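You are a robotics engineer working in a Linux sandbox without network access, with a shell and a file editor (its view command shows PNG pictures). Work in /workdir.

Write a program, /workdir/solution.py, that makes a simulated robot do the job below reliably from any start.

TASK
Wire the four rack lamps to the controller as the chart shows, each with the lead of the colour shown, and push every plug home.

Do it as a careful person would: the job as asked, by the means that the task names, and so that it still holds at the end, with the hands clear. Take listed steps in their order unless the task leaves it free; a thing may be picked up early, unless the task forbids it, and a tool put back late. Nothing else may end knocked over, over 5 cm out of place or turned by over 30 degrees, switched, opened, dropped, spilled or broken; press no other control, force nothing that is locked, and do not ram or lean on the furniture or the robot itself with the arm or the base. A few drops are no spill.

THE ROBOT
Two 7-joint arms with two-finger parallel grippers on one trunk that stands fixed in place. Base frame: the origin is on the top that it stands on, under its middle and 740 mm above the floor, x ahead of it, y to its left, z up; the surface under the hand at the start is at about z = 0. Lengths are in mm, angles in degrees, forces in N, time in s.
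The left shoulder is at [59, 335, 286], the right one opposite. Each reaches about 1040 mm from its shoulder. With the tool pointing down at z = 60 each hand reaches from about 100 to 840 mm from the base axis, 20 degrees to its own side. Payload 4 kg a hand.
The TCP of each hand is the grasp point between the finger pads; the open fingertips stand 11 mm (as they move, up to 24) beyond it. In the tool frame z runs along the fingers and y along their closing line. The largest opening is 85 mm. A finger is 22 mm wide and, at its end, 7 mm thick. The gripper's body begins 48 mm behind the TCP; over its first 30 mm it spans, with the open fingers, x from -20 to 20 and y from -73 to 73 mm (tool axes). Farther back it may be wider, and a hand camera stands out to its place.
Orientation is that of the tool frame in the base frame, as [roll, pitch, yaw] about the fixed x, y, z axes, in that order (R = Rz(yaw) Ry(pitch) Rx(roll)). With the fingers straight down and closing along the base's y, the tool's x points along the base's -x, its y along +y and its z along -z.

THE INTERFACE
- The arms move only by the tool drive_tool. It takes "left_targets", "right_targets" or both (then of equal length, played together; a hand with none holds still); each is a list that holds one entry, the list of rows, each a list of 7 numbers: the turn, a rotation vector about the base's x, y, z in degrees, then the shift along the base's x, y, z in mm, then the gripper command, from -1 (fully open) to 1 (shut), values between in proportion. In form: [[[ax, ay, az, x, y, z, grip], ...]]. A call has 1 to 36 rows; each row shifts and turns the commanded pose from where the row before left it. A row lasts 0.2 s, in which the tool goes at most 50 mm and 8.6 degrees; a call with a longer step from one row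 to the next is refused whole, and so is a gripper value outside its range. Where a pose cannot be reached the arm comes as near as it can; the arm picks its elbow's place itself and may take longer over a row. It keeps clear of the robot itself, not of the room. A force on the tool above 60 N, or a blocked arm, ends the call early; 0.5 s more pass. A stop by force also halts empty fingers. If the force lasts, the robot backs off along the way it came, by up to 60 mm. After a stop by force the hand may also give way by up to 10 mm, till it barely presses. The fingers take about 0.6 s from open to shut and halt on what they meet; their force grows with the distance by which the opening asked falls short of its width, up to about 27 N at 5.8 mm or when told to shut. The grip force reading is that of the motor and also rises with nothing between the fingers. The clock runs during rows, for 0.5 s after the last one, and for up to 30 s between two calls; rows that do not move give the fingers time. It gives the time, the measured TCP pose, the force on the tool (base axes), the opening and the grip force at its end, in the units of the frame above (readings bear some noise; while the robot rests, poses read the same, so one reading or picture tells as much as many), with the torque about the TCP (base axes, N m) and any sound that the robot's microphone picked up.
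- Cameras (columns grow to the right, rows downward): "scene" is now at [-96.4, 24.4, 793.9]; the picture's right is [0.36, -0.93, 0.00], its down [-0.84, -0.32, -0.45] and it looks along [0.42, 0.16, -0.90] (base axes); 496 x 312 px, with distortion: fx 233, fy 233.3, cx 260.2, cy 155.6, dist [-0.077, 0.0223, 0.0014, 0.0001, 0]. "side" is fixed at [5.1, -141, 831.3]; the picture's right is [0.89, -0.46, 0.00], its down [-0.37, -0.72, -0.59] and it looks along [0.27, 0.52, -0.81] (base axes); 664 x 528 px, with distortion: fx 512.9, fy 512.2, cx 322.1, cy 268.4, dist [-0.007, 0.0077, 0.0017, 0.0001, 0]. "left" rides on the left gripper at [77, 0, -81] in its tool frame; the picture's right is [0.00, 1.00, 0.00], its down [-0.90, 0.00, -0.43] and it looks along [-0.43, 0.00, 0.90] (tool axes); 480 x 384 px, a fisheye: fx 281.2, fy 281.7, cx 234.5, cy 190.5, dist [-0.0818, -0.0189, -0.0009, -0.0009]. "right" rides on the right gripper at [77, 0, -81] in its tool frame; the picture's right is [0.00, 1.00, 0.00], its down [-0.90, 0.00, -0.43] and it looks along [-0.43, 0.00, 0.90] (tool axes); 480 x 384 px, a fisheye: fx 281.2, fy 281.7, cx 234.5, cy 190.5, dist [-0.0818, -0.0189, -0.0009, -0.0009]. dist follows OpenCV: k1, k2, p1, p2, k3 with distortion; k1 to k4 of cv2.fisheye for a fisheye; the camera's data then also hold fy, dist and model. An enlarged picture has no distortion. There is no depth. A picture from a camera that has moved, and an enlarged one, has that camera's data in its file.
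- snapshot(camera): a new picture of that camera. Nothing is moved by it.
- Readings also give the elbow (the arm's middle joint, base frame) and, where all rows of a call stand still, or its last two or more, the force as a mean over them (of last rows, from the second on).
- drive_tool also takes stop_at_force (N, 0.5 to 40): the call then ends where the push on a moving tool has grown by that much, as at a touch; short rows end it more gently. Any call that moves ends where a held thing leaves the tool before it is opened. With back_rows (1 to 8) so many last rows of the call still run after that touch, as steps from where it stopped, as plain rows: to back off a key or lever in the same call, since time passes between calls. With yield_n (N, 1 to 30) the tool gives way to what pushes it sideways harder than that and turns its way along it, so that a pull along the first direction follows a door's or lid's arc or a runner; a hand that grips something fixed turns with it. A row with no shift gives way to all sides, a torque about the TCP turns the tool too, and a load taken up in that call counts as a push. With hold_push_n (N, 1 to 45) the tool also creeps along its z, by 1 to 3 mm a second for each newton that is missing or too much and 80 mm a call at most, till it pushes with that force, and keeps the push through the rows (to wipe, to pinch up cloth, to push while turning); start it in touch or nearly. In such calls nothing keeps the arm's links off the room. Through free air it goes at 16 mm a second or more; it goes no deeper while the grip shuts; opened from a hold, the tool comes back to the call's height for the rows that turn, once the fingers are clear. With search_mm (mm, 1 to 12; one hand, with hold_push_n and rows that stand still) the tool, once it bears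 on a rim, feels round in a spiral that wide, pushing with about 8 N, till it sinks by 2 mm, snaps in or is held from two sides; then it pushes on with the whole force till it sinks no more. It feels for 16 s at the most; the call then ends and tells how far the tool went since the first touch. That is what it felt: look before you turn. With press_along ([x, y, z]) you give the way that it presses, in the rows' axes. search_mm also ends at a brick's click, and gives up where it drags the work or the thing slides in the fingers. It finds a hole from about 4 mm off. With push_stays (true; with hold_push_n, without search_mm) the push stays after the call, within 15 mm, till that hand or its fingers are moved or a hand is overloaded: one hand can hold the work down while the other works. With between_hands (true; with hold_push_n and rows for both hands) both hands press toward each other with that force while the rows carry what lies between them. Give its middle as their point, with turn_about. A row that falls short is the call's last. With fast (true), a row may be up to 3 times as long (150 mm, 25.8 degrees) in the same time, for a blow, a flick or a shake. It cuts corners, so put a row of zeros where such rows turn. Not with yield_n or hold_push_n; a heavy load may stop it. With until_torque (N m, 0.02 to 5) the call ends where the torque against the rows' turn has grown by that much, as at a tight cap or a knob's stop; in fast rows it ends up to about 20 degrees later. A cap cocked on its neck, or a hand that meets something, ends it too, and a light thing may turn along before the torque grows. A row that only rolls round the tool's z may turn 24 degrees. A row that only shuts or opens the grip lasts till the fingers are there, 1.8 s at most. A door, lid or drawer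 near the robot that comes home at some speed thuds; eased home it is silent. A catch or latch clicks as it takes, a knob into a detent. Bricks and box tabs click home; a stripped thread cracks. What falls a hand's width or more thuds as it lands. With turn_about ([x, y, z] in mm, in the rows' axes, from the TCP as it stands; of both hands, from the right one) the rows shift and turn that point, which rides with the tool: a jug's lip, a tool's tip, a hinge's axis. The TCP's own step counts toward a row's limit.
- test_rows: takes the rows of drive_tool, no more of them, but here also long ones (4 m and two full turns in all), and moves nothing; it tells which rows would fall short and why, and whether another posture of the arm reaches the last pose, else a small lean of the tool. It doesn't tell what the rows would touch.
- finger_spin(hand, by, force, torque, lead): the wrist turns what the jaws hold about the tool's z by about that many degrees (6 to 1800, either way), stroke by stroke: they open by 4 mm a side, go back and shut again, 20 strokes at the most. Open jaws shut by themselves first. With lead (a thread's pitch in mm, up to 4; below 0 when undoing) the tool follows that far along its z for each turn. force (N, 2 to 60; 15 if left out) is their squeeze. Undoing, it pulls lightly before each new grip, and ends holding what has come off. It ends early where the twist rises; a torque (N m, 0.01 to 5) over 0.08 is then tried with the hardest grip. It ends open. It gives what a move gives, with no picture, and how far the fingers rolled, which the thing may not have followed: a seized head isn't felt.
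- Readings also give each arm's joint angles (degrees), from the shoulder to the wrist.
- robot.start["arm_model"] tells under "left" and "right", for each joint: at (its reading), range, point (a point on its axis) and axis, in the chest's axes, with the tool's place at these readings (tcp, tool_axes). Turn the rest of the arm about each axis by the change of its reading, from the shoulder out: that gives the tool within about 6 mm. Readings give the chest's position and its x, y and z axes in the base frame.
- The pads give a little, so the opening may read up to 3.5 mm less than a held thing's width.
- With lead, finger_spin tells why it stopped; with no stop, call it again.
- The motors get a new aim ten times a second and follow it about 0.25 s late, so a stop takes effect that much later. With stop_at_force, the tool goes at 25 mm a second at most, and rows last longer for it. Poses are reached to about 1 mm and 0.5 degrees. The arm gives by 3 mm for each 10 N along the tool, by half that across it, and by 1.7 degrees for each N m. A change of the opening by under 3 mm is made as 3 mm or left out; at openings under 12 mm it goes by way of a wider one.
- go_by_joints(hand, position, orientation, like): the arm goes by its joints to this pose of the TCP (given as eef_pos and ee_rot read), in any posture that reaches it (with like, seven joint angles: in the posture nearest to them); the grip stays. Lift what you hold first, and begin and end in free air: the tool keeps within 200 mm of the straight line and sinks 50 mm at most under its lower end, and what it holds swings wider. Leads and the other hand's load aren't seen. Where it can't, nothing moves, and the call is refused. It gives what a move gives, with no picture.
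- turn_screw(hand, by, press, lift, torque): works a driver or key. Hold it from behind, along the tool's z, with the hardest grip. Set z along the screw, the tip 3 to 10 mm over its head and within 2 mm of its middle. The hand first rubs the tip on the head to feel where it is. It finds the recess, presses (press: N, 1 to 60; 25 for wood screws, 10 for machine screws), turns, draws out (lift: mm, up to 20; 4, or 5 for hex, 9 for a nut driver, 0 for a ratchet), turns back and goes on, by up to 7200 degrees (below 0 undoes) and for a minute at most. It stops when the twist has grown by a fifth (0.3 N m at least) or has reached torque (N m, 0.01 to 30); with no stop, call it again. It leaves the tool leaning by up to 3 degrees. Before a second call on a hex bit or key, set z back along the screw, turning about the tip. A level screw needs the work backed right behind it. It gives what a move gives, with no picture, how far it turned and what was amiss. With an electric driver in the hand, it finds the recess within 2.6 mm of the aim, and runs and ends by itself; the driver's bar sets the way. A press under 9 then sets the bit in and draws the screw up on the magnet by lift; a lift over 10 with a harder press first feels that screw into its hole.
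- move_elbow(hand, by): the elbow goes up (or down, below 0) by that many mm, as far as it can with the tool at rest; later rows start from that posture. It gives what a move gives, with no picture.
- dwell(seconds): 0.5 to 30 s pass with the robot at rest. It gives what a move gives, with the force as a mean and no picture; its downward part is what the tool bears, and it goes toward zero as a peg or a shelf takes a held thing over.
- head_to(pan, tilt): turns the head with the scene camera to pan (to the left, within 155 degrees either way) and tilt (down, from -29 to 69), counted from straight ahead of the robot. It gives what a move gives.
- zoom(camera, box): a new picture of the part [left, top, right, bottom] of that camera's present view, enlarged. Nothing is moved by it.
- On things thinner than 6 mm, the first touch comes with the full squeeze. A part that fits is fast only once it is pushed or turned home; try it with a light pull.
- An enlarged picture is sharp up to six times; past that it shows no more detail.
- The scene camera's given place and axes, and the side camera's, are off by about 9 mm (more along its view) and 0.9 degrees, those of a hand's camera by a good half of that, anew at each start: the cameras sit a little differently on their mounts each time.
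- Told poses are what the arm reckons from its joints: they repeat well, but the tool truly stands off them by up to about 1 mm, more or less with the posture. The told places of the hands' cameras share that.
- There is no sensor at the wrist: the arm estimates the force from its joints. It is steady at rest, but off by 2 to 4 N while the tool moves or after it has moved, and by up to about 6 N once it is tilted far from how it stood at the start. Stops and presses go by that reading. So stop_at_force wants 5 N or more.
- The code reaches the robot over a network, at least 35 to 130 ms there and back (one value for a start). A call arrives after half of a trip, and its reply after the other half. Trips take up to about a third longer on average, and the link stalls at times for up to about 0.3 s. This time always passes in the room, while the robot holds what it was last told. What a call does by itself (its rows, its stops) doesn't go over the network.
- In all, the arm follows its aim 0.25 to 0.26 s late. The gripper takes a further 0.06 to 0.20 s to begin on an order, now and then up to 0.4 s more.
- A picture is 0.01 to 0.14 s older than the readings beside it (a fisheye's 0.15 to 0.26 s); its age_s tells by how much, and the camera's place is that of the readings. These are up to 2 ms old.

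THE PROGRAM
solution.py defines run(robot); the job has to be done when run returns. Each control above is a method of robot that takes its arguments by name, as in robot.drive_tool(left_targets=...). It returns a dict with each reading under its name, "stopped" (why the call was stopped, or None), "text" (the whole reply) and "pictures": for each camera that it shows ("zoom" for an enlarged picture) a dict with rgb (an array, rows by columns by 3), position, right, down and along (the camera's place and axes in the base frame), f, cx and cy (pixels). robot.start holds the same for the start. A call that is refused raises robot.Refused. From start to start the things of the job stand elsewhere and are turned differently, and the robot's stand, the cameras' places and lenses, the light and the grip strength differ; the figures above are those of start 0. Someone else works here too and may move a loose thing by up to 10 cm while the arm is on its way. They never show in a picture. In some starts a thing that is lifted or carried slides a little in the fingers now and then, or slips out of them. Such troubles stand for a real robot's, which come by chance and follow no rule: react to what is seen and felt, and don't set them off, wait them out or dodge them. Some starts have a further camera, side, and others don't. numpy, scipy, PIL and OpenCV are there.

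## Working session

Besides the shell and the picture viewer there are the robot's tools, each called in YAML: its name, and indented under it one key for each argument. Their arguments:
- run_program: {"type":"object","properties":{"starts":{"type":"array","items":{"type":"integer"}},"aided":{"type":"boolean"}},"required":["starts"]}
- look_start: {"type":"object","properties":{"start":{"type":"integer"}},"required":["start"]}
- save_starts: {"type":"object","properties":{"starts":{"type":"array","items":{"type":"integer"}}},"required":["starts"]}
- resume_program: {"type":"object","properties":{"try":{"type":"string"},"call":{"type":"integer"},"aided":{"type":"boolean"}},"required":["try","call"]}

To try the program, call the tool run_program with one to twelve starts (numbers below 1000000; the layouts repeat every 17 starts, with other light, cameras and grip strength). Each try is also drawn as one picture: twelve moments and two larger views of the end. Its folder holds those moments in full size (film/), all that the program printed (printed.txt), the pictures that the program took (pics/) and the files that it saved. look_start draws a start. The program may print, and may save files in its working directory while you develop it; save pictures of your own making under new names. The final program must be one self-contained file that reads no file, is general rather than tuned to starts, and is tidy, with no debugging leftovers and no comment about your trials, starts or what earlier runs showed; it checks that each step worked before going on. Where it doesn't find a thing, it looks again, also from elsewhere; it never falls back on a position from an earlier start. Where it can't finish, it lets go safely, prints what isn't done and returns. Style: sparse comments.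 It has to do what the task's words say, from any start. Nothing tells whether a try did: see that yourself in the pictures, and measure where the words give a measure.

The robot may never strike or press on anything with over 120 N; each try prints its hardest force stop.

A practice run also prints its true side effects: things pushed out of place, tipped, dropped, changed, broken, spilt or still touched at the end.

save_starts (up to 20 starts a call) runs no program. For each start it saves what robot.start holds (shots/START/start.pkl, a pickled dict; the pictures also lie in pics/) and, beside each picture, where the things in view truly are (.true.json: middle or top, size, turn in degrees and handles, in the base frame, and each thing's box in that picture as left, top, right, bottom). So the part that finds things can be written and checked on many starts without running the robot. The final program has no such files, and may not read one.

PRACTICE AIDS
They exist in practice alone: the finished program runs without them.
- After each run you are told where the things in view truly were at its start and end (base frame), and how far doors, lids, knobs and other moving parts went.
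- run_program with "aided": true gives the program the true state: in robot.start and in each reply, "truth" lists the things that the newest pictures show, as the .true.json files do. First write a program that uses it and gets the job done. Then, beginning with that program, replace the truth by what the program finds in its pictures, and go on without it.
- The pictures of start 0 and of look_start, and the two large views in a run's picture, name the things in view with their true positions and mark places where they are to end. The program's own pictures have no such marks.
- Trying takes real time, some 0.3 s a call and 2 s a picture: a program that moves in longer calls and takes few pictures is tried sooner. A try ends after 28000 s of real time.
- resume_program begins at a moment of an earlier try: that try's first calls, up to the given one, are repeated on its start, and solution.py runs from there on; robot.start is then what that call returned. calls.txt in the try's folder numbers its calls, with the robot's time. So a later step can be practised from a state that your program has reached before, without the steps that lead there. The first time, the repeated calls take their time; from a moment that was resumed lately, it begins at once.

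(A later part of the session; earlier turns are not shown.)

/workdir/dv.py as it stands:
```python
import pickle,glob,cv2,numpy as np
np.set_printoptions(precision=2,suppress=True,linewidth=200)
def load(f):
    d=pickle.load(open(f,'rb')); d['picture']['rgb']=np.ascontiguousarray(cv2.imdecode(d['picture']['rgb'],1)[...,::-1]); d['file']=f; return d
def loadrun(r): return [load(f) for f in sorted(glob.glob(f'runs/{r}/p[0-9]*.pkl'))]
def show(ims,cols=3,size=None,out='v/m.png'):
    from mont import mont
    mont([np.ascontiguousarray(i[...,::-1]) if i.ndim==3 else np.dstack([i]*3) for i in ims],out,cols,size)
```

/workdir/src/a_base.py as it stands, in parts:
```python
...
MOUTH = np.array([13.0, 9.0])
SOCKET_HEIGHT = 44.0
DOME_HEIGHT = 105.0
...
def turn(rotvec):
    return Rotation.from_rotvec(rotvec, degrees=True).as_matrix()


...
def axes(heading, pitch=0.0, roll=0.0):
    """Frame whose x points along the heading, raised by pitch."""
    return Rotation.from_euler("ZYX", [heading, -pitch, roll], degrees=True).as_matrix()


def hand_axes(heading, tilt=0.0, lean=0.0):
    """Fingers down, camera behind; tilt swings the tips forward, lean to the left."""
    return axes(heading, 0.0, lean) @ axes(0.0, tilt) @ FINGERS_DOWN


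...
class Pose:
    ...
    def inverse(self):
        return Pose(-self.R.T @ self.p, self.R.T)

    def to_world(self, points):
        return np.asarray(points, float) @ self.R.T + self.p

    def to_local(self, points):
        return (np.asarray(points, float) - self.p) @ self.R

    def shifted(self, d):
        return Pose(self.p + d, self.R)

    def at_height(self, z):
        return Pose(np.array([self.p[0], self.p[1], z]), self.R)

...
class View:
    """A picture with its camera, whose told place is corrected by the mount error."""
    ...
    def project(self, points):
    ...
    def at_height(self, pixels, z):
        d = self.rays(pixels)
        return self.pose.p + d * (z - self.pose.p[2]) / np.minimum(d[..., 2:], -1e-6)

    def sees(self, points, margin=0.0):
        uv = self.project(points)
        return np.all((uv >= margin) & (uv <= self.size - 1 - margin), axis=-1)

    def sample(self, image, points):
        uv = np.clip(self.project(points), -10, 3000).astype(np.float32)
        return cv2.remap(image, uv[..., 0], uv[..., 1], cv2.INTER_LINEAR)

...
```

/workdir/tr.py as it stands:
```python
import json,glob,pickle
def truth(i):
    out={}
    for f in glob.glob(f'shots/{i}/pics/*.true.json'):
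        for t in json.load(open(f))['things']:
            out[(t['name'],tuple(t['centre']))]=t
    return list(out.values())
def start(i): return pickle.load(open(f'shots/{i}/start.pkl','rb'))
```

View /workdir/v/m.png

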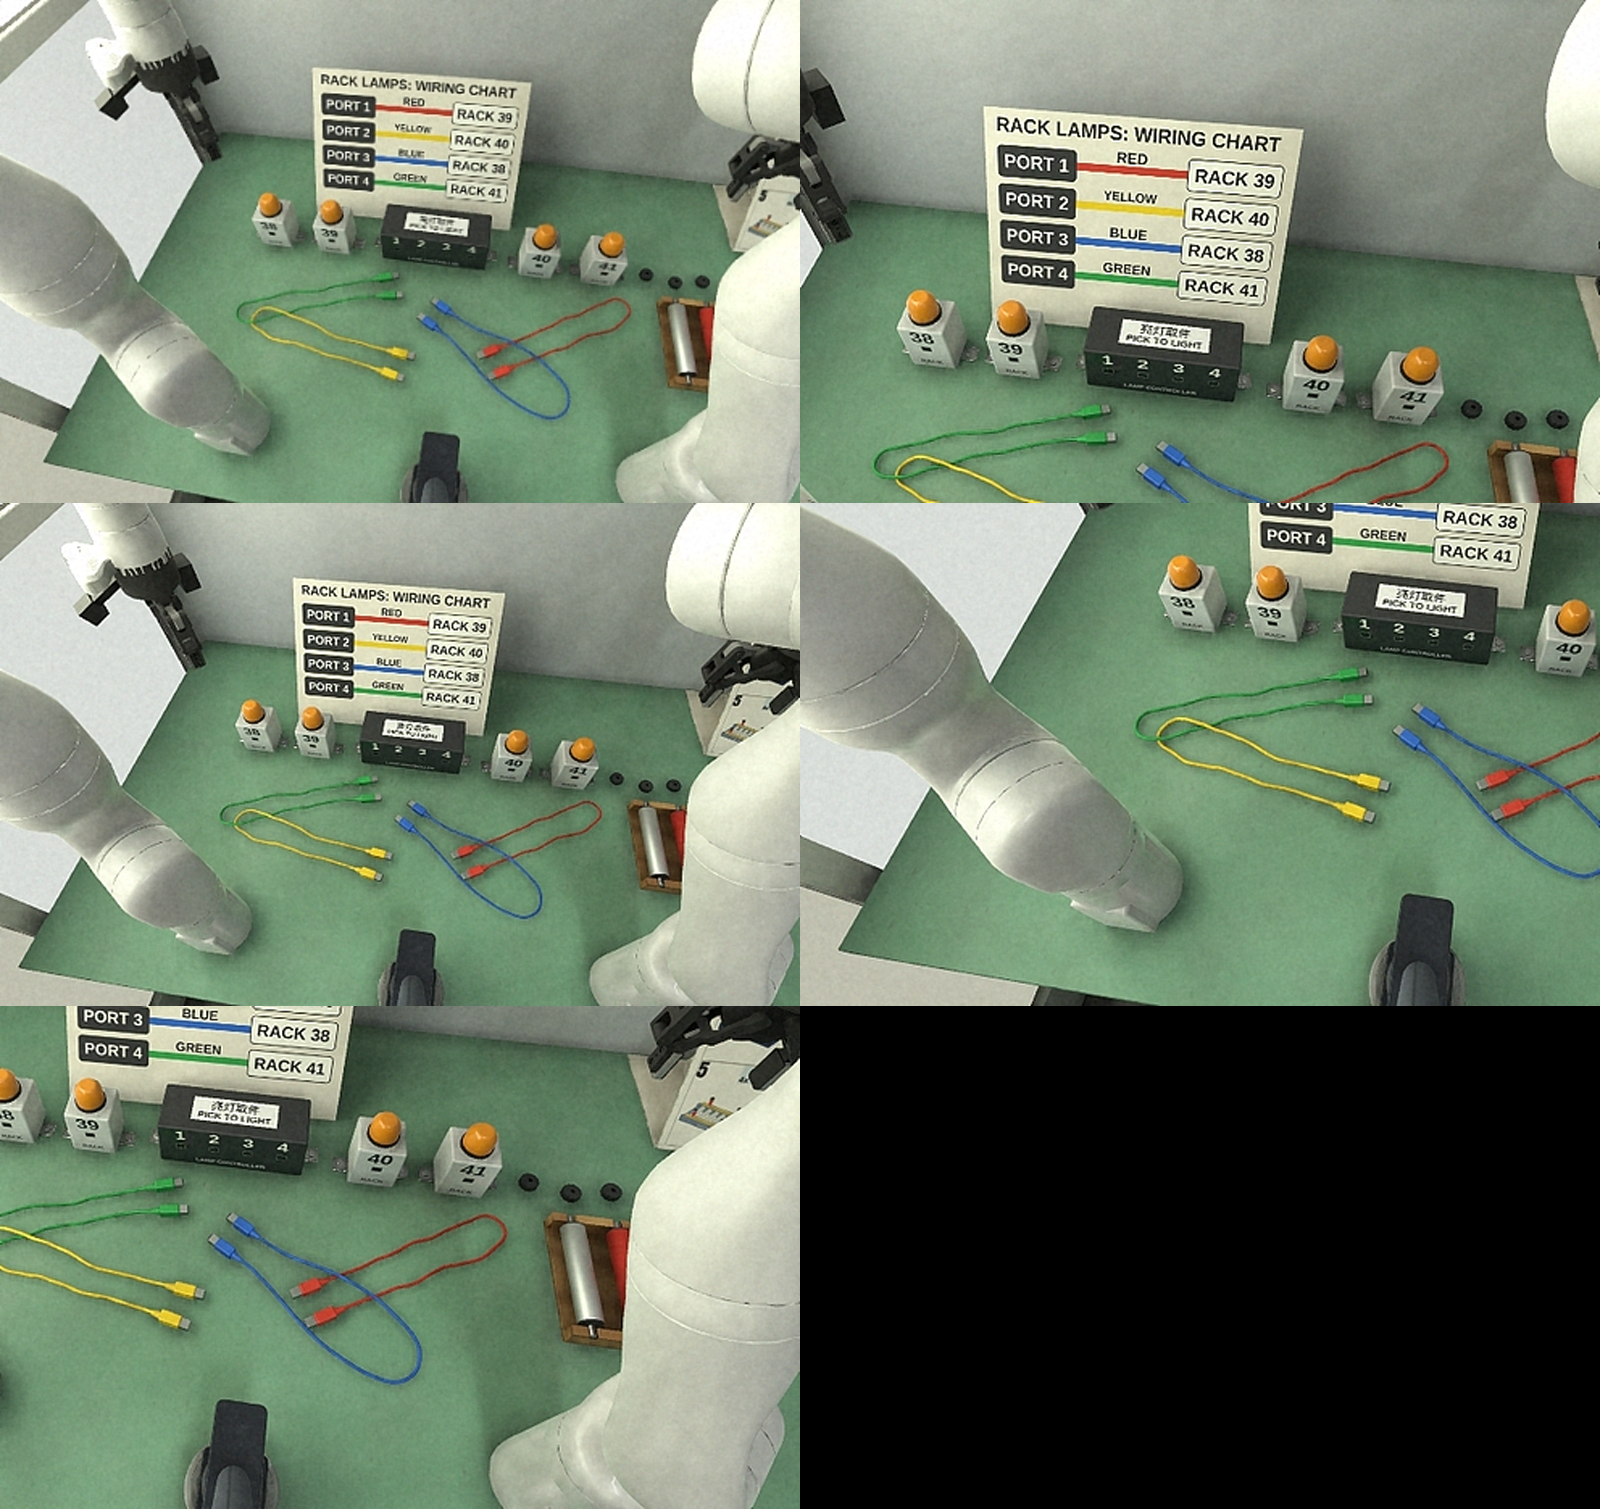

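```bash
cd /workdir && python3 -c "
from dv import *
D=loadrun('007_start3')
show([d['picture']['rgb'][::-1,::-1] for d in D[5:17]],4,400)
"
```

```text
(no output)
```

View /workdir/v/m.png

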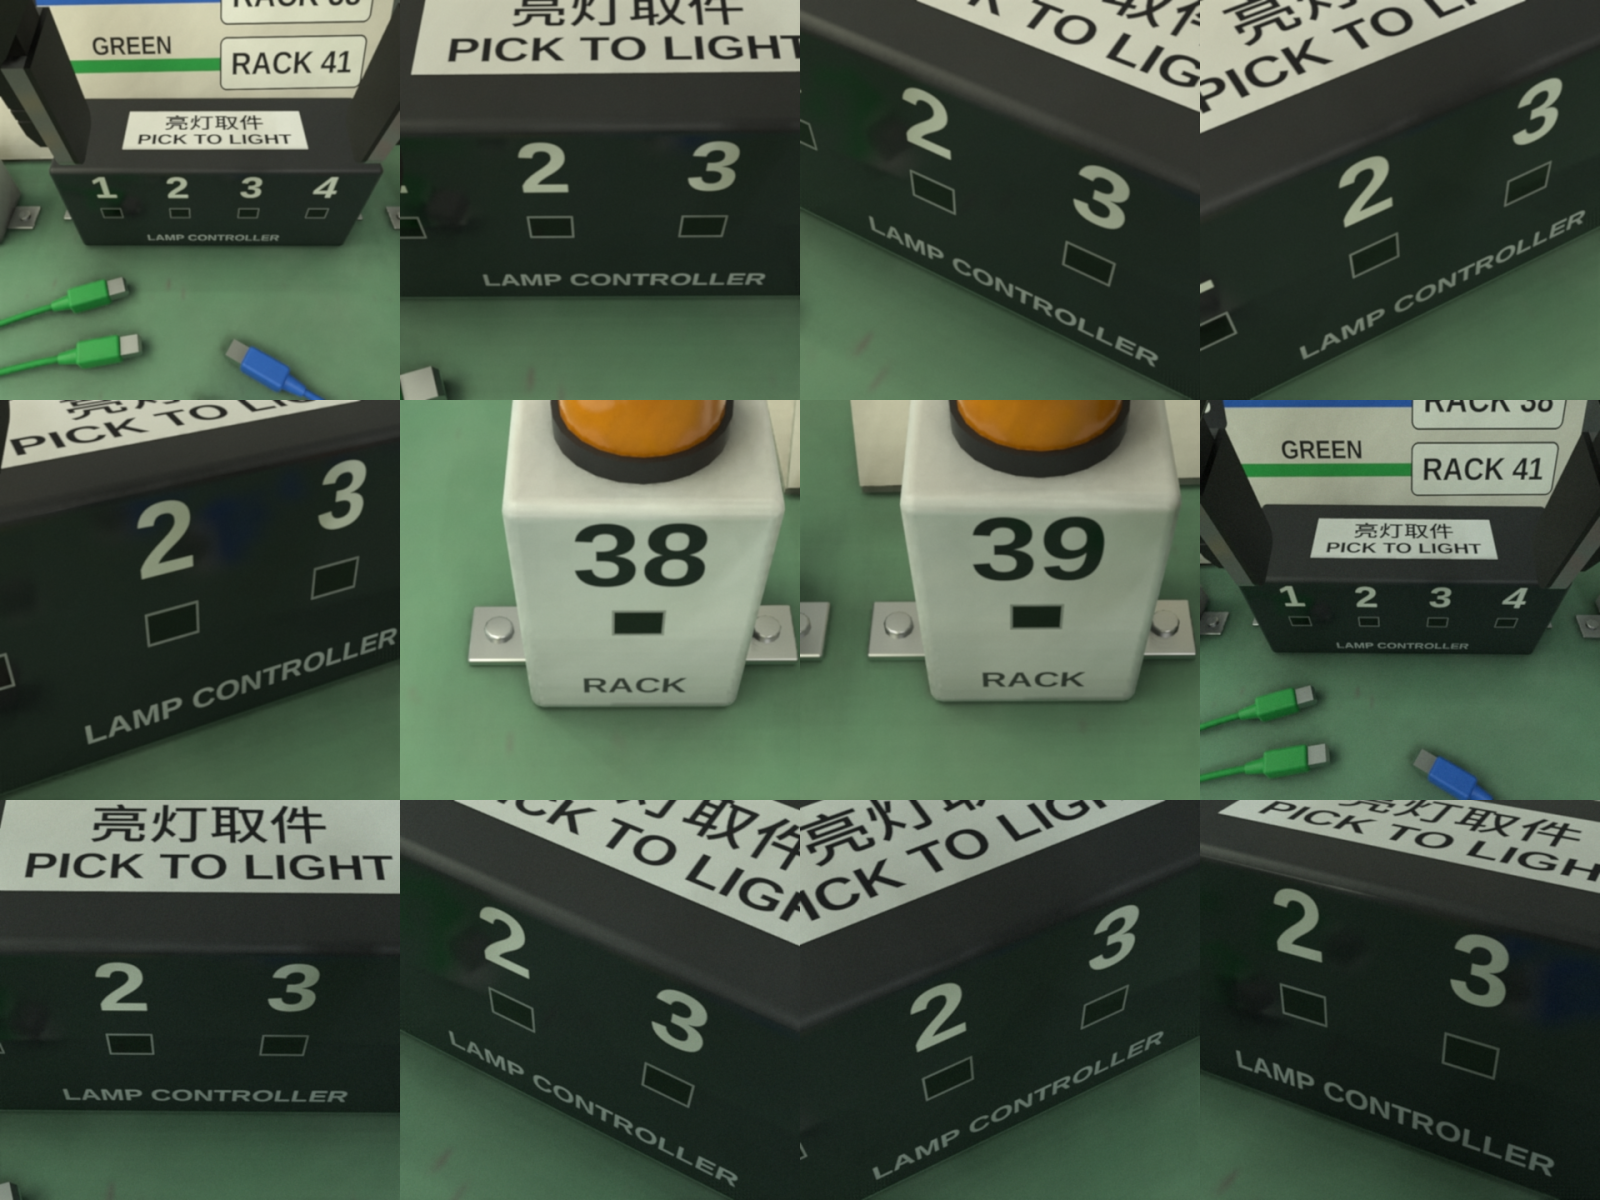

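```bash
cd /workdir && python3 -c "
import pickle,numpy as np
from dv import *
o=pickle.load(open('runs/004_start7/out.pkl','rb'))
o5=pickle.load(open('runs/005_start7/out.pkl','rb'))
o6=pickle.load(open('runs/006_start7/out.pkl','rb'))
print(list(o),list(o5),list(o6))
print({k:(v if k!='rgb' and k!='state' else 0) for k,v in o['p13'].items()})
ims=[o[k]['rgb'] for k in o if k[0]=='p']+[v['rgb'] for v in list(o5.values()) if isinstance(v,dict) and 'rgb' in v and v['rgb'].shape[0]==480][:4]
show([i[::-1,::-1] for i in ims],4,400)
"
```

```text
['s0', 'w0', 's1', 'w1', 's2', 'w2', 's3', 'w3', 's4', 'w4', 's5', 'w5', 's6', 'w6', 's7', 'w7', 's8', 'w8', 'l9', 'l10', 'l11', 'l12', 'p13', 'p14', 'p15', 'p16', 'p17', 'p18', 'p19', 'p20'] ['g0', 'g1', 'i0.0_4.0', 'i0.0_-4.0', 'i4.0_0.0', 'i0.0_2.5', 'i0.0_-2.5', 'i2.5_0.0', 'i-2.5_0.0', 'i0.0_1.3', 'i0.0_-1.3', 'i1.3_0.0', 'i0.0_0.0', 'g2', 'g3'] ['g2', 'g3']
{'position': array([270.8, -54.8, 157.6]), 'right': array([ 0.,  1., -0.]), 'down': array([ 0.9 , -0.  ,  0.43]), 'along': array([ 0.43, -0.  , -0.9 ]), 'f': 984.5, 'cx': 244.8, 'cy': 206.9, 'age_s': 0.215, 'rgb': 0, 'state': 0}
```

View /workdir/v/m.png

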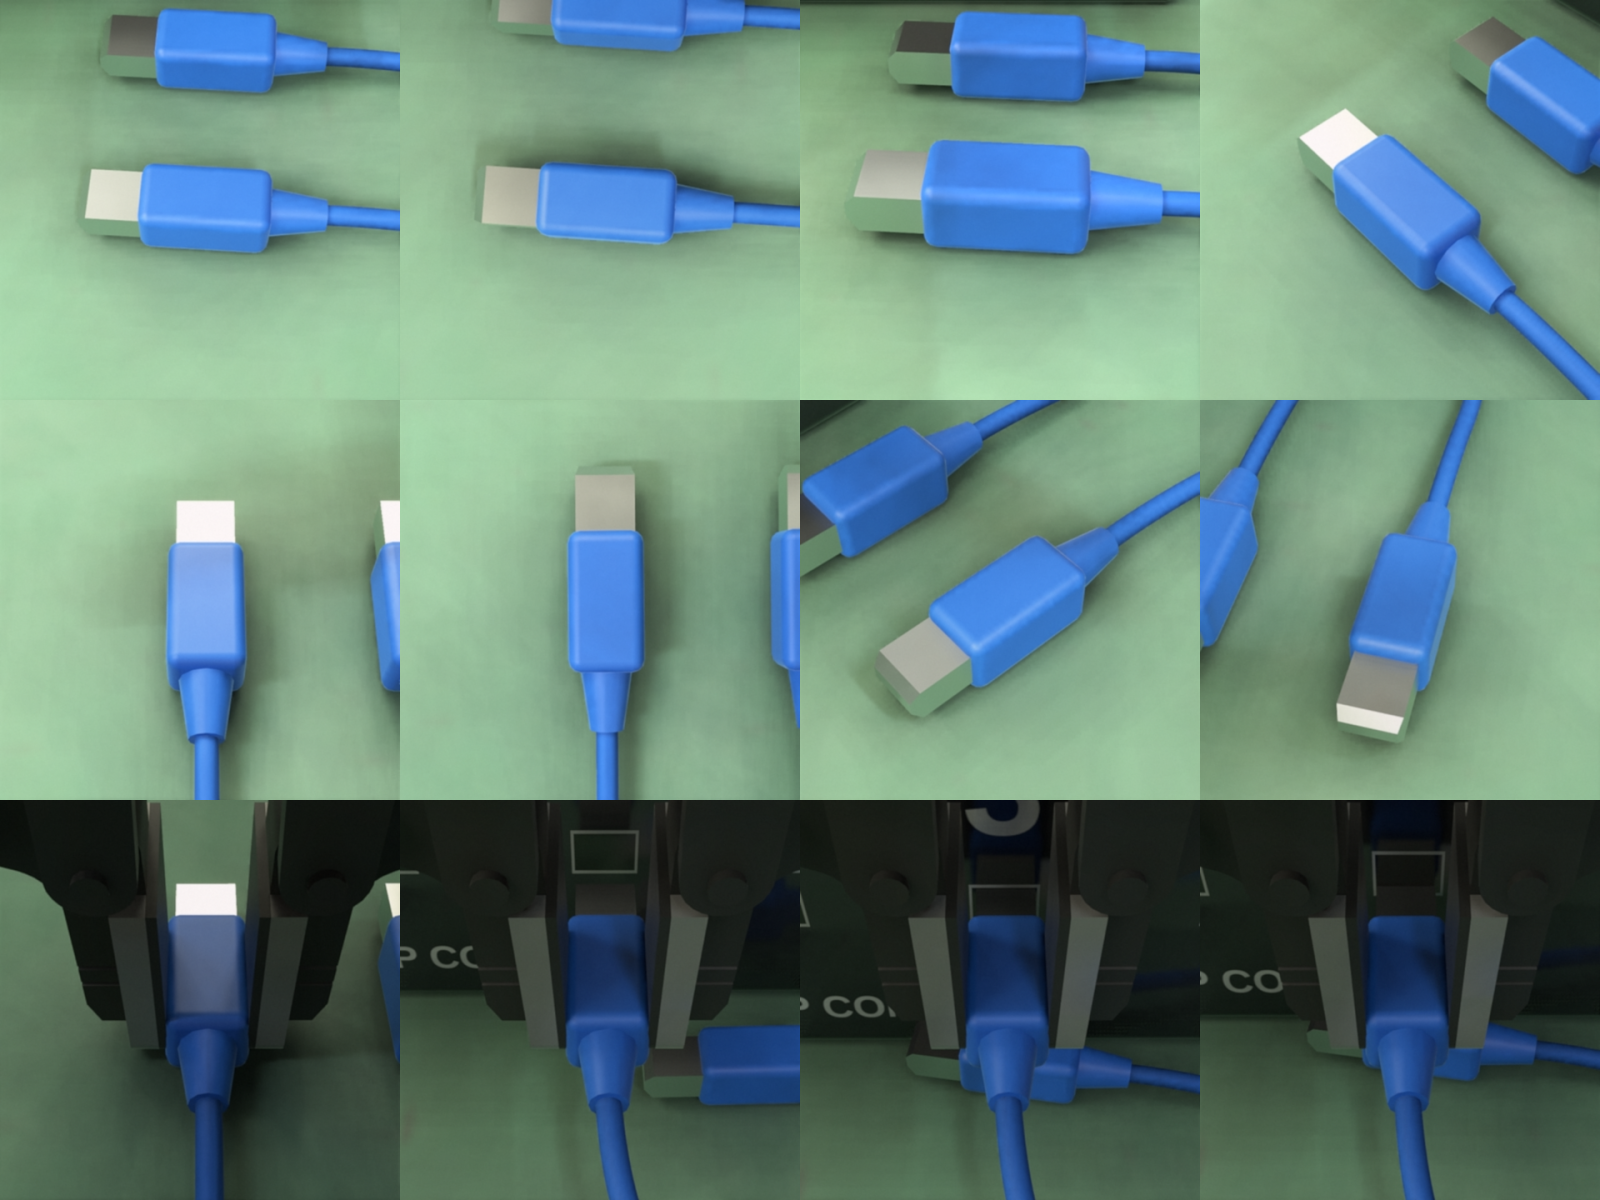

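```bash
cd /workdir && cat > src/c_rack.py <<'EOF'
# ---------------------------------------------------------------- lamps, controller and chart

def find_domes(view):
    hsv = cv2.cvtColor(view.rgb, cv2.COLOR_RGB2HSV_FULL).astype(float)
    mask = (hsv[..., 0] > 12) & (hsv[..., 0] < 32) & (hsv[..., 1] > 130) & (hsv[..., 2] > 90)
    mask = cv2.morphologyEx(mask.astype(np.uint8), cv2.MORPH_CLOSE, np.ones((3, 3)))
    k = max(3, int(view.focal[0] / 850 * 14) | 1)
    mask = cv2.morphologyEx(mask, cv2.MORPH_OPEN, cv2.getStructuringElement(cv2.MORPH_ELLIPSE, (k, k)))
    _, _, stats, centres = cv2.connectedComponentsWithStats(mask)
    found = []
    for stat, centre in zip(stats[1:], centres[1:]):
        p = view.at_height(centre, DOME_HEIGHT)
        area = stat[4] * (view.pose.to_local(p)[2] / view.focal[0]) ** 2
        if 500 < area < 2600 and 300 < p[0] < 600:
            found.append(p)
    return found


def face_picture(view, pose, half_width, low, high, scale):
    """Upright grey picture of the face that holds a socket, and the places of its pixels."""
    y, z = np.meshgrid(np.arange(half_width, -half_width - 0.01, -1 / scale), np.arange(high, low - 0.01, -1 / scale))
    points = pose.to_world(np.dstack([0 * y, y, z]))
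    return view.sample(view.rgb.mean(axis=2, dtype=np.float32), points), points


def match_sockets(view, pose, framed, count, reach):
    """Pixels of the best-matching sockets near the pose, with their scores."""
    y, z = np.meshgrid(np.linspace(-10, 10, 81), np.linspace(-7.5, 7.5, 61))
    outside = np.maximum(np.abs(y) - MOUTH[0] / 2, np.abs(z) - MOUTH[1] / 2)
    pattern = np.exp(-((outside - 0.35) / 0.7) ** 2) if framed else np.clip(outside + 0.5, 0, 1)
    face, points = face_picture(view, pose, reach[0] + 10, -reach[1] - 7.5, reach[1] + 7.5, 4)
    score = cv2.matchTemplate(cv2.GaussianBlur(face, (0, 0), 1), pattern.astype(np.float32), cv2.TM_CCOEFF_NORMED)
    points = points[30:-30, 40:-40]
    score[~view.sees(points, 10 * view.focal[0] / np.linalg.norm(pose.p - view.pose.p))] = 0
    pixels, scores = [], []
    for _ in range(count):
        row, column = np.unravel_index(score.argmax(), score.shape)
        pixels.append(view.project(points[row, column]))
        scores.append(float(score[row, column]))
        score[max(row - 80, 0):row + 80, max(column - 80, 0):column + 80] = 0
    return np.array(pixels), np.array(scores)


def peak_place(profile):
    k = int(np.clip(np.argmax(profile), 1, len(profile) - 2))
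    a, b, c = profile[k - 1:k + 2]
    return k + np.clip((a - c) / min(2 * (a - 2 * b + c), -1e-9), -1, 1)


def centre_socket(view, pose, pixel):
    """The pixel of the middle of a socket's mouth, from its four edges."""
    pose = Pose(view.at_height(pixel, pose.p[2]), pose.R)
    face, _ = face_picture(view, pose, 10, -10, 10, 10)
    offsets = []
    for profile, half in ((face[70:131].mean(axis=0), MOUTH[0] / 2), (face[:, 50:151].mean(axis=1), MOUTH[1] / 2)):
        edge, slope = round(half * 10), np.gradient(ndimage.gaussian_filter1d(profile, 1.5))
        offsets.append((peak_place(-slope[88 - edge:113 - edge]) + peak_place(slope[88 + edge:113 + edge]) - 24) / 20)
    return view.project(pose.to_world([0, -offsets[0], -offsets[1]]))


def sight_socket(view, pose, framed, reach=(8, 10)):
    pixels, scores = match_sockets(view, pose, framed, 1, reach)
    return centre_socket(view, pose, pixels[0]) if scores[0] > 0.6 else None


def discover_sockets(view, guess, framed, count, width):
    """Places of a box's sockets from left to right, given its place only roughly."""
    tries = [match_sockets(view, guess.shifted(guess.R[:, 0] * depth), framed, count, (width, 45))
             for depth in (-36, -24, -12, 0, 12, 24, 36)]
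    pixels, scores = max(tries, key=lambda t: t[1].sum())
    places = view.at_height(pixels, SOCKET_HEIGHT)
    if scores.min() < 0.6 or np.ptp(guess.to_local(places)[:, 0]) > 25:
        return None
    return places[np.argsort(-guess.to_local(places)[:, 1])]
EOF
cat > lib.py <<'EOF'
import glob,sys
exec(''.join(open(f).read() for f in sorted(glob.glob('/workdir/src/[a-w]_*.py'))))
from dv import *
EOF
cat > t1.py <<'EOF'
from lib import *
for s in (0,3,4,8,12,13):
    D=loadrun(f'007_start{s}')
    dom=np.array(sorted(find_domes(View(D[0]['picture'])),key=lambda p:-p[1]))
    yc=dom[:,1].mean(); F=np.median(dom[:,0])-30
    for side in ('left','right'):
        H=[d for d in D if d['camera']==side]
        if not H: continue
        v=View(H[0]['picture'])
        P=discover_sockets(v,Pose(np.array([F,yc,44]),np.eye(3)),True,4,110)
        print(s,side,len(H),F.round(),yc.round(),None if P is None else P[:,:2].ravel(), match_sockets(v,Pose(P.mean(0),np.eye(3)),True,5,(110,45))[1] if P is not None else 0)
        for d in H[5:]:
            v=View(d['picture']); g=v.at_height([240,240],44)
            P=discover_sockets(v,Pose(g,np.eye(3)),False,1,35)
            print('   lamp',P,match_sockets(v,Pose(P.mean(0),np.eye(3)),False,2,(35,45))[1] if P is not None else 0)
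EOF
python3 t1.py
```

```text
0 left 7 418.0 320.0 [427.45 372.22 427.89 323.78 428.33 274.81 428.77 225.84] [0.9  0.9  0.9  0.89 0.33]
   lamp [[426.62 630.38  44.  ]] [0.98 0.57]
   lamp [[426.97 505.48  44.  ]] [0.98 0.56]
0 right 3 418.0 320.0 None 0
3 left 7 421.0 57.0 [421.43 119.32 421.23  70.99 421.23  22.49 421.03 -26.15] [0.84 0.82 0.81 0.8  0.28]
   lamp [[422.46 377.24  44.  ]] [0.98 0.58]
   lamp [[421.62 252.43  44.  ]] [0.98 0.56]
3 right 7 421.0 57.0 [414.7  126.19 414.1   78.15 413.69  30.19 412.9  -17.57] [0.88 0.87 0.87 0.87 0.38]
   lamp [[ 414.78 -150.66   44.  ]] [0.99 0.57]
   lamp [[ 414.26 -275.45   44.  ]] [0.99 0.57]
4 left 7 399.0 102.0 [423.83 176.   424.3  127.51 424.78  78.77 425.25  29.52] [0.89 0.89 0.88 0.88 0.38]
   lamp [[427.09 436.02  44.  ]] [0.97 0.57]
   lamp [[426.72 310.08  44.  ]] [0.97 0.55]
4 right 7 399.0 102.0 [424.06 177.87 424.06 128.75 424.3   79.85 424.53  30.57] [0.85 0.84 0.83 0.83 0.27]
   lamp [[ 423.97 -100.58   44.  ]] [0.98 0.59]
   lamp [[ 424.15 -226.01   44.  ]] [0.98 0.59]
8 left 7 390.0 -2.0 [430.94  78.34 430.66  26.67 430.38 -25.39 429.82 -77.21] [0.65 0.63 0.61 0.59 0.37]
   lamp [[434.03 206.51  44.  ]] [0.89 0.52]
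   lamp [[433.9  332.07  44.  ]] [0.9  0.52]
8 right 7 390.0 -2.0 [421.62  73.25 421.62  25.96 422.11 -21.39 422.36 -68.89] [0.94 0.93 0.93 0.91 0.4 ]
   lamp [[ 421.48 -327.73   44.  ]] [0.99 0.55]
   lamp [[ 420.98 -202.47   44.  ]] [0.99 0.56]
12 left 7 414.0 15.0 [431.8   75.18 431.56  25.53 430.88 -23.63 430.65 -73.15] [0.88 0.87 0.85 0.84 0.42]
   lamp [[430.74 206.22  44.  ]] [0.96 0.57]
   lamp [[430.53 330.94  44.  ]] [0.97 0.56]
12 right 7 414.0 15.0 [419.55  77.98 419.95  31.35 420.35 -15.25 420.96 -61.95] [0.9  0.89 0.89 0.88 0.39]
   lamp [[ 419.35 -321.95   44.  ]] [0.99 0.59]
   lamp [[ 419.36 -196.98   44.  ]] [0.99 0.55]
13 left 7 405.0 13.0 [416.71  78.53 416.93  31.55 417.16 -15.54 417.6  -62.59] [0.94 0.93 0.91 0.9  0.38]
   lamp [[416.46 338.32  44.  ]] [0.99 0.58]
   lamp [[416.51 213.26  44.  ]] [0.99 0.54]
13 right 7 405.0 13.0 [413.11  67.92 413.11  24.22 412.91 -19.66 412.71 -63.67] [0.79 0.74 0.74 0.73 0.39]
   lamp [[ 409.83 -200.39   44.  ]] [0.96 0.65]
   lamp [[ 409.28 -324.96   44.  ]] [0.96 0.65]
```

```bash
cd /workdir && cat > t2.py <<'EOF'
from lib import *
import time
def adjust(obs,x,usef):
    def res(x):
        r=[x[:3]/[4,4,9],x[3:6]/.6,[x[6]/(0.03 if usef else 1e-5)],[(x[9]-44)/ZS,x[10]/3,(x[11]-48)/SS]]
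        for pic,k,px in obs:
            v=View(pic,x[:6]); v.focal=v.focal*(1+x[6])
            P=x[7:10]+axes(x[10])[:,1]*x[11]*(1.5-k)
            r.append((v.project(P)-px)*v.pose.to_local(P)[2]/v.focal/0.3)
        return np.concatenate(r)
    s=optimize.least_squares(res,x); return s.x,s.fun
ZS,SS=3,3
for s in (0,3,4,8,12,13):
    D=loadrun(f'007_start{s}')
    dom=np.array(sorted(find_domes(View(D[0]['picture'])),key=lambda p:-p[1]))
    yc=dom[:,1].mean(); F=np.median(dom[:,0])-30
    for side in ('left','right'):
        H=[d for d in D if d['camera']==side]
        v=View(H[0]['picture'])
        P=discover_sockets(v,Pose(np.array([F,yc,44]),np.eye(3)),True,4,110)
        if P is None: continue
        obs=[(H[0]['picture'],k,v.project(p)) for k,p in enumerate(P)]
        x=np.r_[np.zeros(7),P.mean(0),0,48]
        ZS,SS=.5,.3
        x,_=adjust(obs,x,False)
        for rep in range(2):
          obs=obs[:4] if rep==0 else []
          for d in H[1 if rep==0 else 0:5]:
            v=View(d['picture'],x[:6])
            for k in range(4):
                p=Pose(x[7:10]+axes(x[10])[:,1]*x[11]*(1.5-k),axes(x[10]))
                if v.sees(p.p,40):
                    px=sight_socket(v,p,True)
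                    if px is not None: obs.append((d['picture'],k,px))
            if rep==0: x,_=adjust(obs,x,False)
        ZS,SS=3,3
        for usef in (0,1):
            y,r=adjust(obs,x,usef); print(s,side,len(obs),y[:6],(y[6]*100).round(1),y[7:],'rms',(r[10:].std()*.3).round(2))
EOF
python3 t2.py
```

```text
0 left 13 [ 3.1  -3.64 -2.7   0.01  0.6  -0.02] 0.0 [421.52 305.36  46.56   0.47  48.08] rms 0.1
0 left 13 [ 3.1  -3.63 -2.71  0.01  0.6  -0.02] 0.0 [421.52 305.36  46.56   0.47  48.08] rms 0.1
3 left 12 [ 5.33 -1.19  0.74 -0.5   0.49  0.63] 0.0 [421.15  54.2   45.42  -0.88  48.07] rms 0.11
3 left 12 [ 5.33 -1.11  0.38 -0.5   0.48  0.63] 0.2 [421.16  54.21  45.51  -0.88  48.03] rms 0.11
3 right 12 [ 0.12  4.39  1.97 -0.05  0.21 -0.51] -0.0 [420.3   55.39  43.28  -0.17  48.45] rms 0.06
3 right 12 [ 0.11  4.26  2.51 -0.06  0.22 -0.52] -0.3 [420.29  55.39  43.14  -0.17  48.52] rms 0.06
4 left 12 [-3.32 -2.31  2.01 -0.05  1.01  0.4 ] 0.0 [420.35 104.4   45.14  -0.13  47.87] rms 0.07
4 left 12 [-3.33 -2.25  1.71 -0.05  1.01  0.4 ] 0.2 [420.34 104.4   45.22  -0.13  47.84] rms 0.07
4 right 12 [ 0.92 -0.49  1.82  0.3  -0.02  0.11] -0.0 [421.02 104.98  44.43   0.11  48.31] rms 0.04
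4 right 12 [ 0.92 -0.49  1.84  0.3  -0.02  0.11] -0.0 [421.02 104.98  44.43   0.11  48.32] rms 0.03
8 left 12 [ 1.31 -3.26 14.26 -0.2   0.42 -0.3 ] 0.0 [421.48   4.34  46.04  -0.14  48.03] rms 0.08
8 left 12 [ 1.26 -3.   12.82 -0.23  0.43 -0.32] 0.9 [421.37   4.34  46.43  -0.13  47.82] rms 0.08
8 right 14 [ 2.67 -1.38 -5.11 -0.11  0.06  0.25] -0.0 [420.59   4.99  45.37  -0.11  47.91] rms 0.07
8 right 14 [ 2.66 -1.47 -4.42 -0.1   0.06  0.25] -0.4 [420.64   4.99  45.21  -0.11  47.99] rms 0.08
12 left 12 [ 2.69 -4.56  0.02  0.44  0.09 -0.  ] 0.0 [421.24   4.45  45.51  -0.56  48.08] rms 0.11
12 left 12 [ 2.69 -4.56  0.01  0.44  0.09 -0.  ] 0.0 [421.24   4.45  45.51  -0.56  48.08] rms 0.11
12 right 12 [-2.92 -0.02 -6.83 -0.21  0.06  0.34] -0.0 [421.26   5.13  44.98   0.15  47.92] rms 0.04
12 right 12 [-2.97 -0.2  -5.92 -0.21  0.07  0.33] -0.5 [421.27   5.1   44.77   0.15  48.03] rms 0.04
13 left 12 [-3.68  4.29 -4.71  0.19  0.11  0.56] -0.0 [422.11   4.69  44.03  -0.45  48.4 ] rms 0.15
13 left 12 [-3.66  3.93 -2.9   0.19  0.1   0.57] -1.0 [422.17   4.66  43.59  -0.45  48.63] rms 0.14
13 right 14 [ -1.69   3.58 -19.51   0.01   0.87   0.26] -0.0 [420.53   4.17  43.57  -0.57  48.12] rms 0.09
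13 right 14 [ -1.74   2.89 -15.61   0.02   0.9    0.27] -2.1 [420.67   4.14  42.65  -0.61  48.57] rms 0.08
```

```bash
cd /workdir && cat > t3.py <<'EOF'
from lib import *
d=loadrun('007_start3')[6]; st=d['state']
hand=Pose(np.array(st['left_eef_pos']),Rotation.from_euler('xyz',st['left_ee_rot'],degrees=True).as_matrix())
mount=hand.inverse()@View(d['picture']).pose
def test(views,ports):
    def f(x):
        r=[x[:3]/[4,4,9],x[3:6]/.6,[x[8]/.3,x[9]/3]]
        for i,(hd,tilt,back,side,up) in enumerate(views):
            T=Pose(np.array([0,0,45.])+axes(hd)@[-back,side,up]+x[10+3*i:13+3*i],hand_axes(hd,tilt))
            cam=T@mount@Pose(x[:3],turn(x[3:6])); r.append(x[10+3*i:13+3*i]/.3)
            for k in ports:
                c=cam.to_local(np.array([x[6],x[7],45+x[8]])+axes(x[9])[:,1]*k); r.append(c[:2]/c[2]*190/.08)
        return np.concatenate(r)
    n=10+3*len(views); J=optimize.approx_fprime(np.zeros(n),f,1e-5); C=np.linalg.inv(J.T@J)[:6,:6]
    c=mount.to_local([0,0,21]); G=optimize.approx_fprime(np.zeros(6),lambda x:(mount@Pose(x[:3],turn(x[3:6]))).to_world(c),1e-5)
    return np.sqrt(np.diag(G@C@G.T)),np.sqrt(np.diag(C))
for V in ([(0,10,70,0,130),(0,0,45,0,70),(45,0,60,0,70),(20,25,50,0,70)],
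          [(0,10,70,0,130),(0,0,45,0,70),(45,0,60,0,70),(-25,0,50,0,70),(20,25,50,0,70)],
          [(0,10,70,0,130),(0,8,40,0,40),(45,0,70,0,70),(-25,0,60,0,60),(20,30,40,0,60)],
          [(0,10,70,0,130),(0,8,40,0,40),(45,0,70,0,70),(0,8,40,50,70),(0,8,40,-50,70),(-25,0,60,0,60),(20,30,40,0,60)],
          [(0,10,70,0,130),(0,8,40,0,40),(45,0,70,0,70),(20,30,40,0,60)],
          [(0,10,70,0,130),(0,8,40,0,40),(45,8,70,0,70)],
          ):
    print(len(V),test(V,[-72,-24,24,72]),test(V,[0]))
EOF
python3 t3.py
```

```text
4 (array([0.44, 0.58, 0.35]), array([0.77, 0.52, 0.39, 0.11, 0.12, 0.15])) (array([1.21, 0.84, 1.47]), array([1.37, 1.29, 1.74, 0.32, 0.31, 0.41]))
5 (array([0.33, 0.43, 0.32]), array([0.63, 0.4 , 0.33, 0.08, 0.11, 0.14])) (array([1.12, 0.61, 1.18]), array([1.22, 1.28, 1.45, 0.31, 0.3 , 0.37]))
5 (array([0.32, 0.42, 0.32]), array([0.58, 0.37, 0.33, 0.07, 0.09, 0.11])) (array([0.82, 0.58, 0.89]), array([0.99, 0.97, 1.08, 0.24, 0.23, 0.3 ]))
7 (array([0.31, 0.39, 0.31]), array([0.51, 0.36, 0.32, 0.07, 0.08, 0.1 ])) (array([0.57, 0.55, 0.6 ]), array([0.96, 0.88, 0.69, 0.23, 0.23, 0.2 ]))
4 (array([0.42, 0.56, 0.34]), array([0.71, 0.46, 0.39, 0.09, 0.1 , 0.11])) (array([0.96, 0.81, 1.16]), array([1.16, 0.99, 1.37, 0.25, 0.23, 0.36]))
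3 (array([0.53, 0.71, 0.39]), array([1.31, 0.58, 0.45, 0.1 , 0.26, 0.41])) (array([2.73, 1.  , 2.65]), array([1.5 , 2.33, 3.38, 0.45, 0.28, 0.56]))
```

```bash
cd /workdir && sed -i 's/^SOCKET_HEIGHT = 44.0/SOCKET_HEIGHT = 45.0\nPORT_PITCH = 48.0/' src/a_base.py && cat > t4.py <<'EOF'
from lib import *
from tr import truth
YC={0:305,3:55,4:105,8:5,12:5,13:5}
maps=[]
for s in YC:
    D=loadrun(f'007_start{s}'); yc=YC[s]
    obs=[]
    for d in D[1:5]:
        v=View(d['picture'])
        for p in find_domes(v):
            k=np.argmin(abs(yc+np.array([327,202,-206,-331])-p[1]))
            if v.sees(p,15): obs.append((d['picture'],v.project(p),np.array([450.5,yc+[327,202,-206,-331][k],105])))
    def res(x): return np.concatenate([x[:3]/[7,7,14],x[3:]/.9]+[(View(p,x).at_height(px,105)-P)[:2]/1.5 for p,px,P in obs])
    r=optimize.least_squares(res,np.zeros(6)); print(s,len(obs),r.x,r.fun[6:].std()*1.5)
    X,Y=np.meshgrid(np.arange(500,80,-1.),np.arange(yc+540,yc-540,-1.),indexing='ij'); P=np.dstack([X,Y,0*X+11])
    a,b=View(D[3]['picture'],r.x),View(D[4]['picture'],r.x)
    m=np.where((Y>yc)[...,None],a.sample(a.rgb,P),b.sample(b.rgb,P)).copy()
    bench=np.median(m[120:330,300:800].reshape(-1,3),axis=0); print('  bench',bench,np.log(bench[[0,2]]/bench[1]))
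    for t in truth(s):
        if 'plug' in t['name']:
            c=np.array(t['centre']); i,j=int(500-c[0]),int(yc+540-c[1])
            col=np.median(m[i-3:i+4,j-3:j+4].reshape(-1,3),axis=0)
            l=np.log((col+4)/(bench+4))
            print('    ',t['name'],col,l[[0,2]]-l[1],l[1].round(2))
            cv2.circle(m,(j,i),2,(255,0,255),-1)
    maps.append(m)
show(maps,2,800)
EOF
python3 t4.py | awk '/plug/{k=$1; if(k==last) next; last=k} {print}'
```

```text
0 13 [ 4.13  1.   -3.14 -0.36  0.63 -0.8 ] 0.5307594231732011
  bench [110. 135.  98.] [-0.2  -0.32]
     red plug [195.  69.  51.] [1.2  0.03] -0.64
     yellow plug [242. 203.  52.] [ 0.37 -1.  ] 0.4
     blue plug [ 64. 105. 169.] [-0.27  0.77] -0.24
     green plug [ 74. 160.  79.] [-0.54 -0.37] 0.17
3 14 [ 1.86  0.04  5.01 -0.    0.12 -0.05] 0.32350159034304055
  bench [106. 142. 108.] [-0.29 -0.27]
     red plug [197.  65.  48.] [ 1.35 -0.02] -0.75
     yellow plug [235. 208.  47.] [ 0.4  -1.16] 0.37
     blue plug [ 58. 108. 185.] [-0.31  0.79] -0.27
     green plug [ 61. 162.  76.] [-0.65 -0.46] 0.13
4 13 [ 2.47 -3.35  4.93  0.98  0.05  0.24] 0.4286122772015475
  bench [102. 134. 102.] [-0.27 -0.27]
     red plug [185.  65.  50.] [1.27 0.02] -0.69
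     yellow plug [224. 193.  51.] [ 0.41 -1.01] 0.36
     blue plug [ 53.  98. 170.] [-0.32  0.8 ] -0.3
     green plug [ 61. 153.  74.] [-0.62 -0.44] 0.13
8 14 [ 1.28 -5.12 -6.66  1.32 -0.38  0.75] 0.44698842687733276
  bench [ 94. 129. 101.] [-0.32 -0.24]
     red plug [173.  61.  48.] [1.31 0.01] -0.72
     yellow plug [216. 194.  43.] [ 0.41 -1.2 ] 0.4
     blue plug [ 49.  93. 166.] [-0.3  0.8] -0.32
     green plug [ 54. 153.  74.] [-0.69 -0.46] 0.17
12 14 [ 2.22 -1.36  3.67  0.32  0.56  0.23] 0.3584740094983501
  bench [101. 135. 105.] [-0.29 -0.25]
     red plug [192.  66.  51.] [1.31 0.  ] -0.69
     yellow plug [225. 202.  56.] [ 0.39 -0.99] 0.39
     blue plug [ 52.  99. 170.] [-0.33  0.77] -0.3
     green plug [ 59. 151.  77.] [-0.62 -0.41] 0.11
13 14 [  3.08  -2.34 -18.17   0.64   0.38  -1.52] 0.357467900876803
  bench [106. 143. 110.] [-0.3  -0.26]
     red plug [203.  73.  56.] [1.28 0.  ] -0.65
     yellow plug [230. 207.  49.] [ 0.39 -1.13] 0.36
     blue plug [ 56. 104. 181.] [-0.3   0.79] -0.31
     green plug [ 59. 163.  79.] [-0.68 -0.44] 0.13
```

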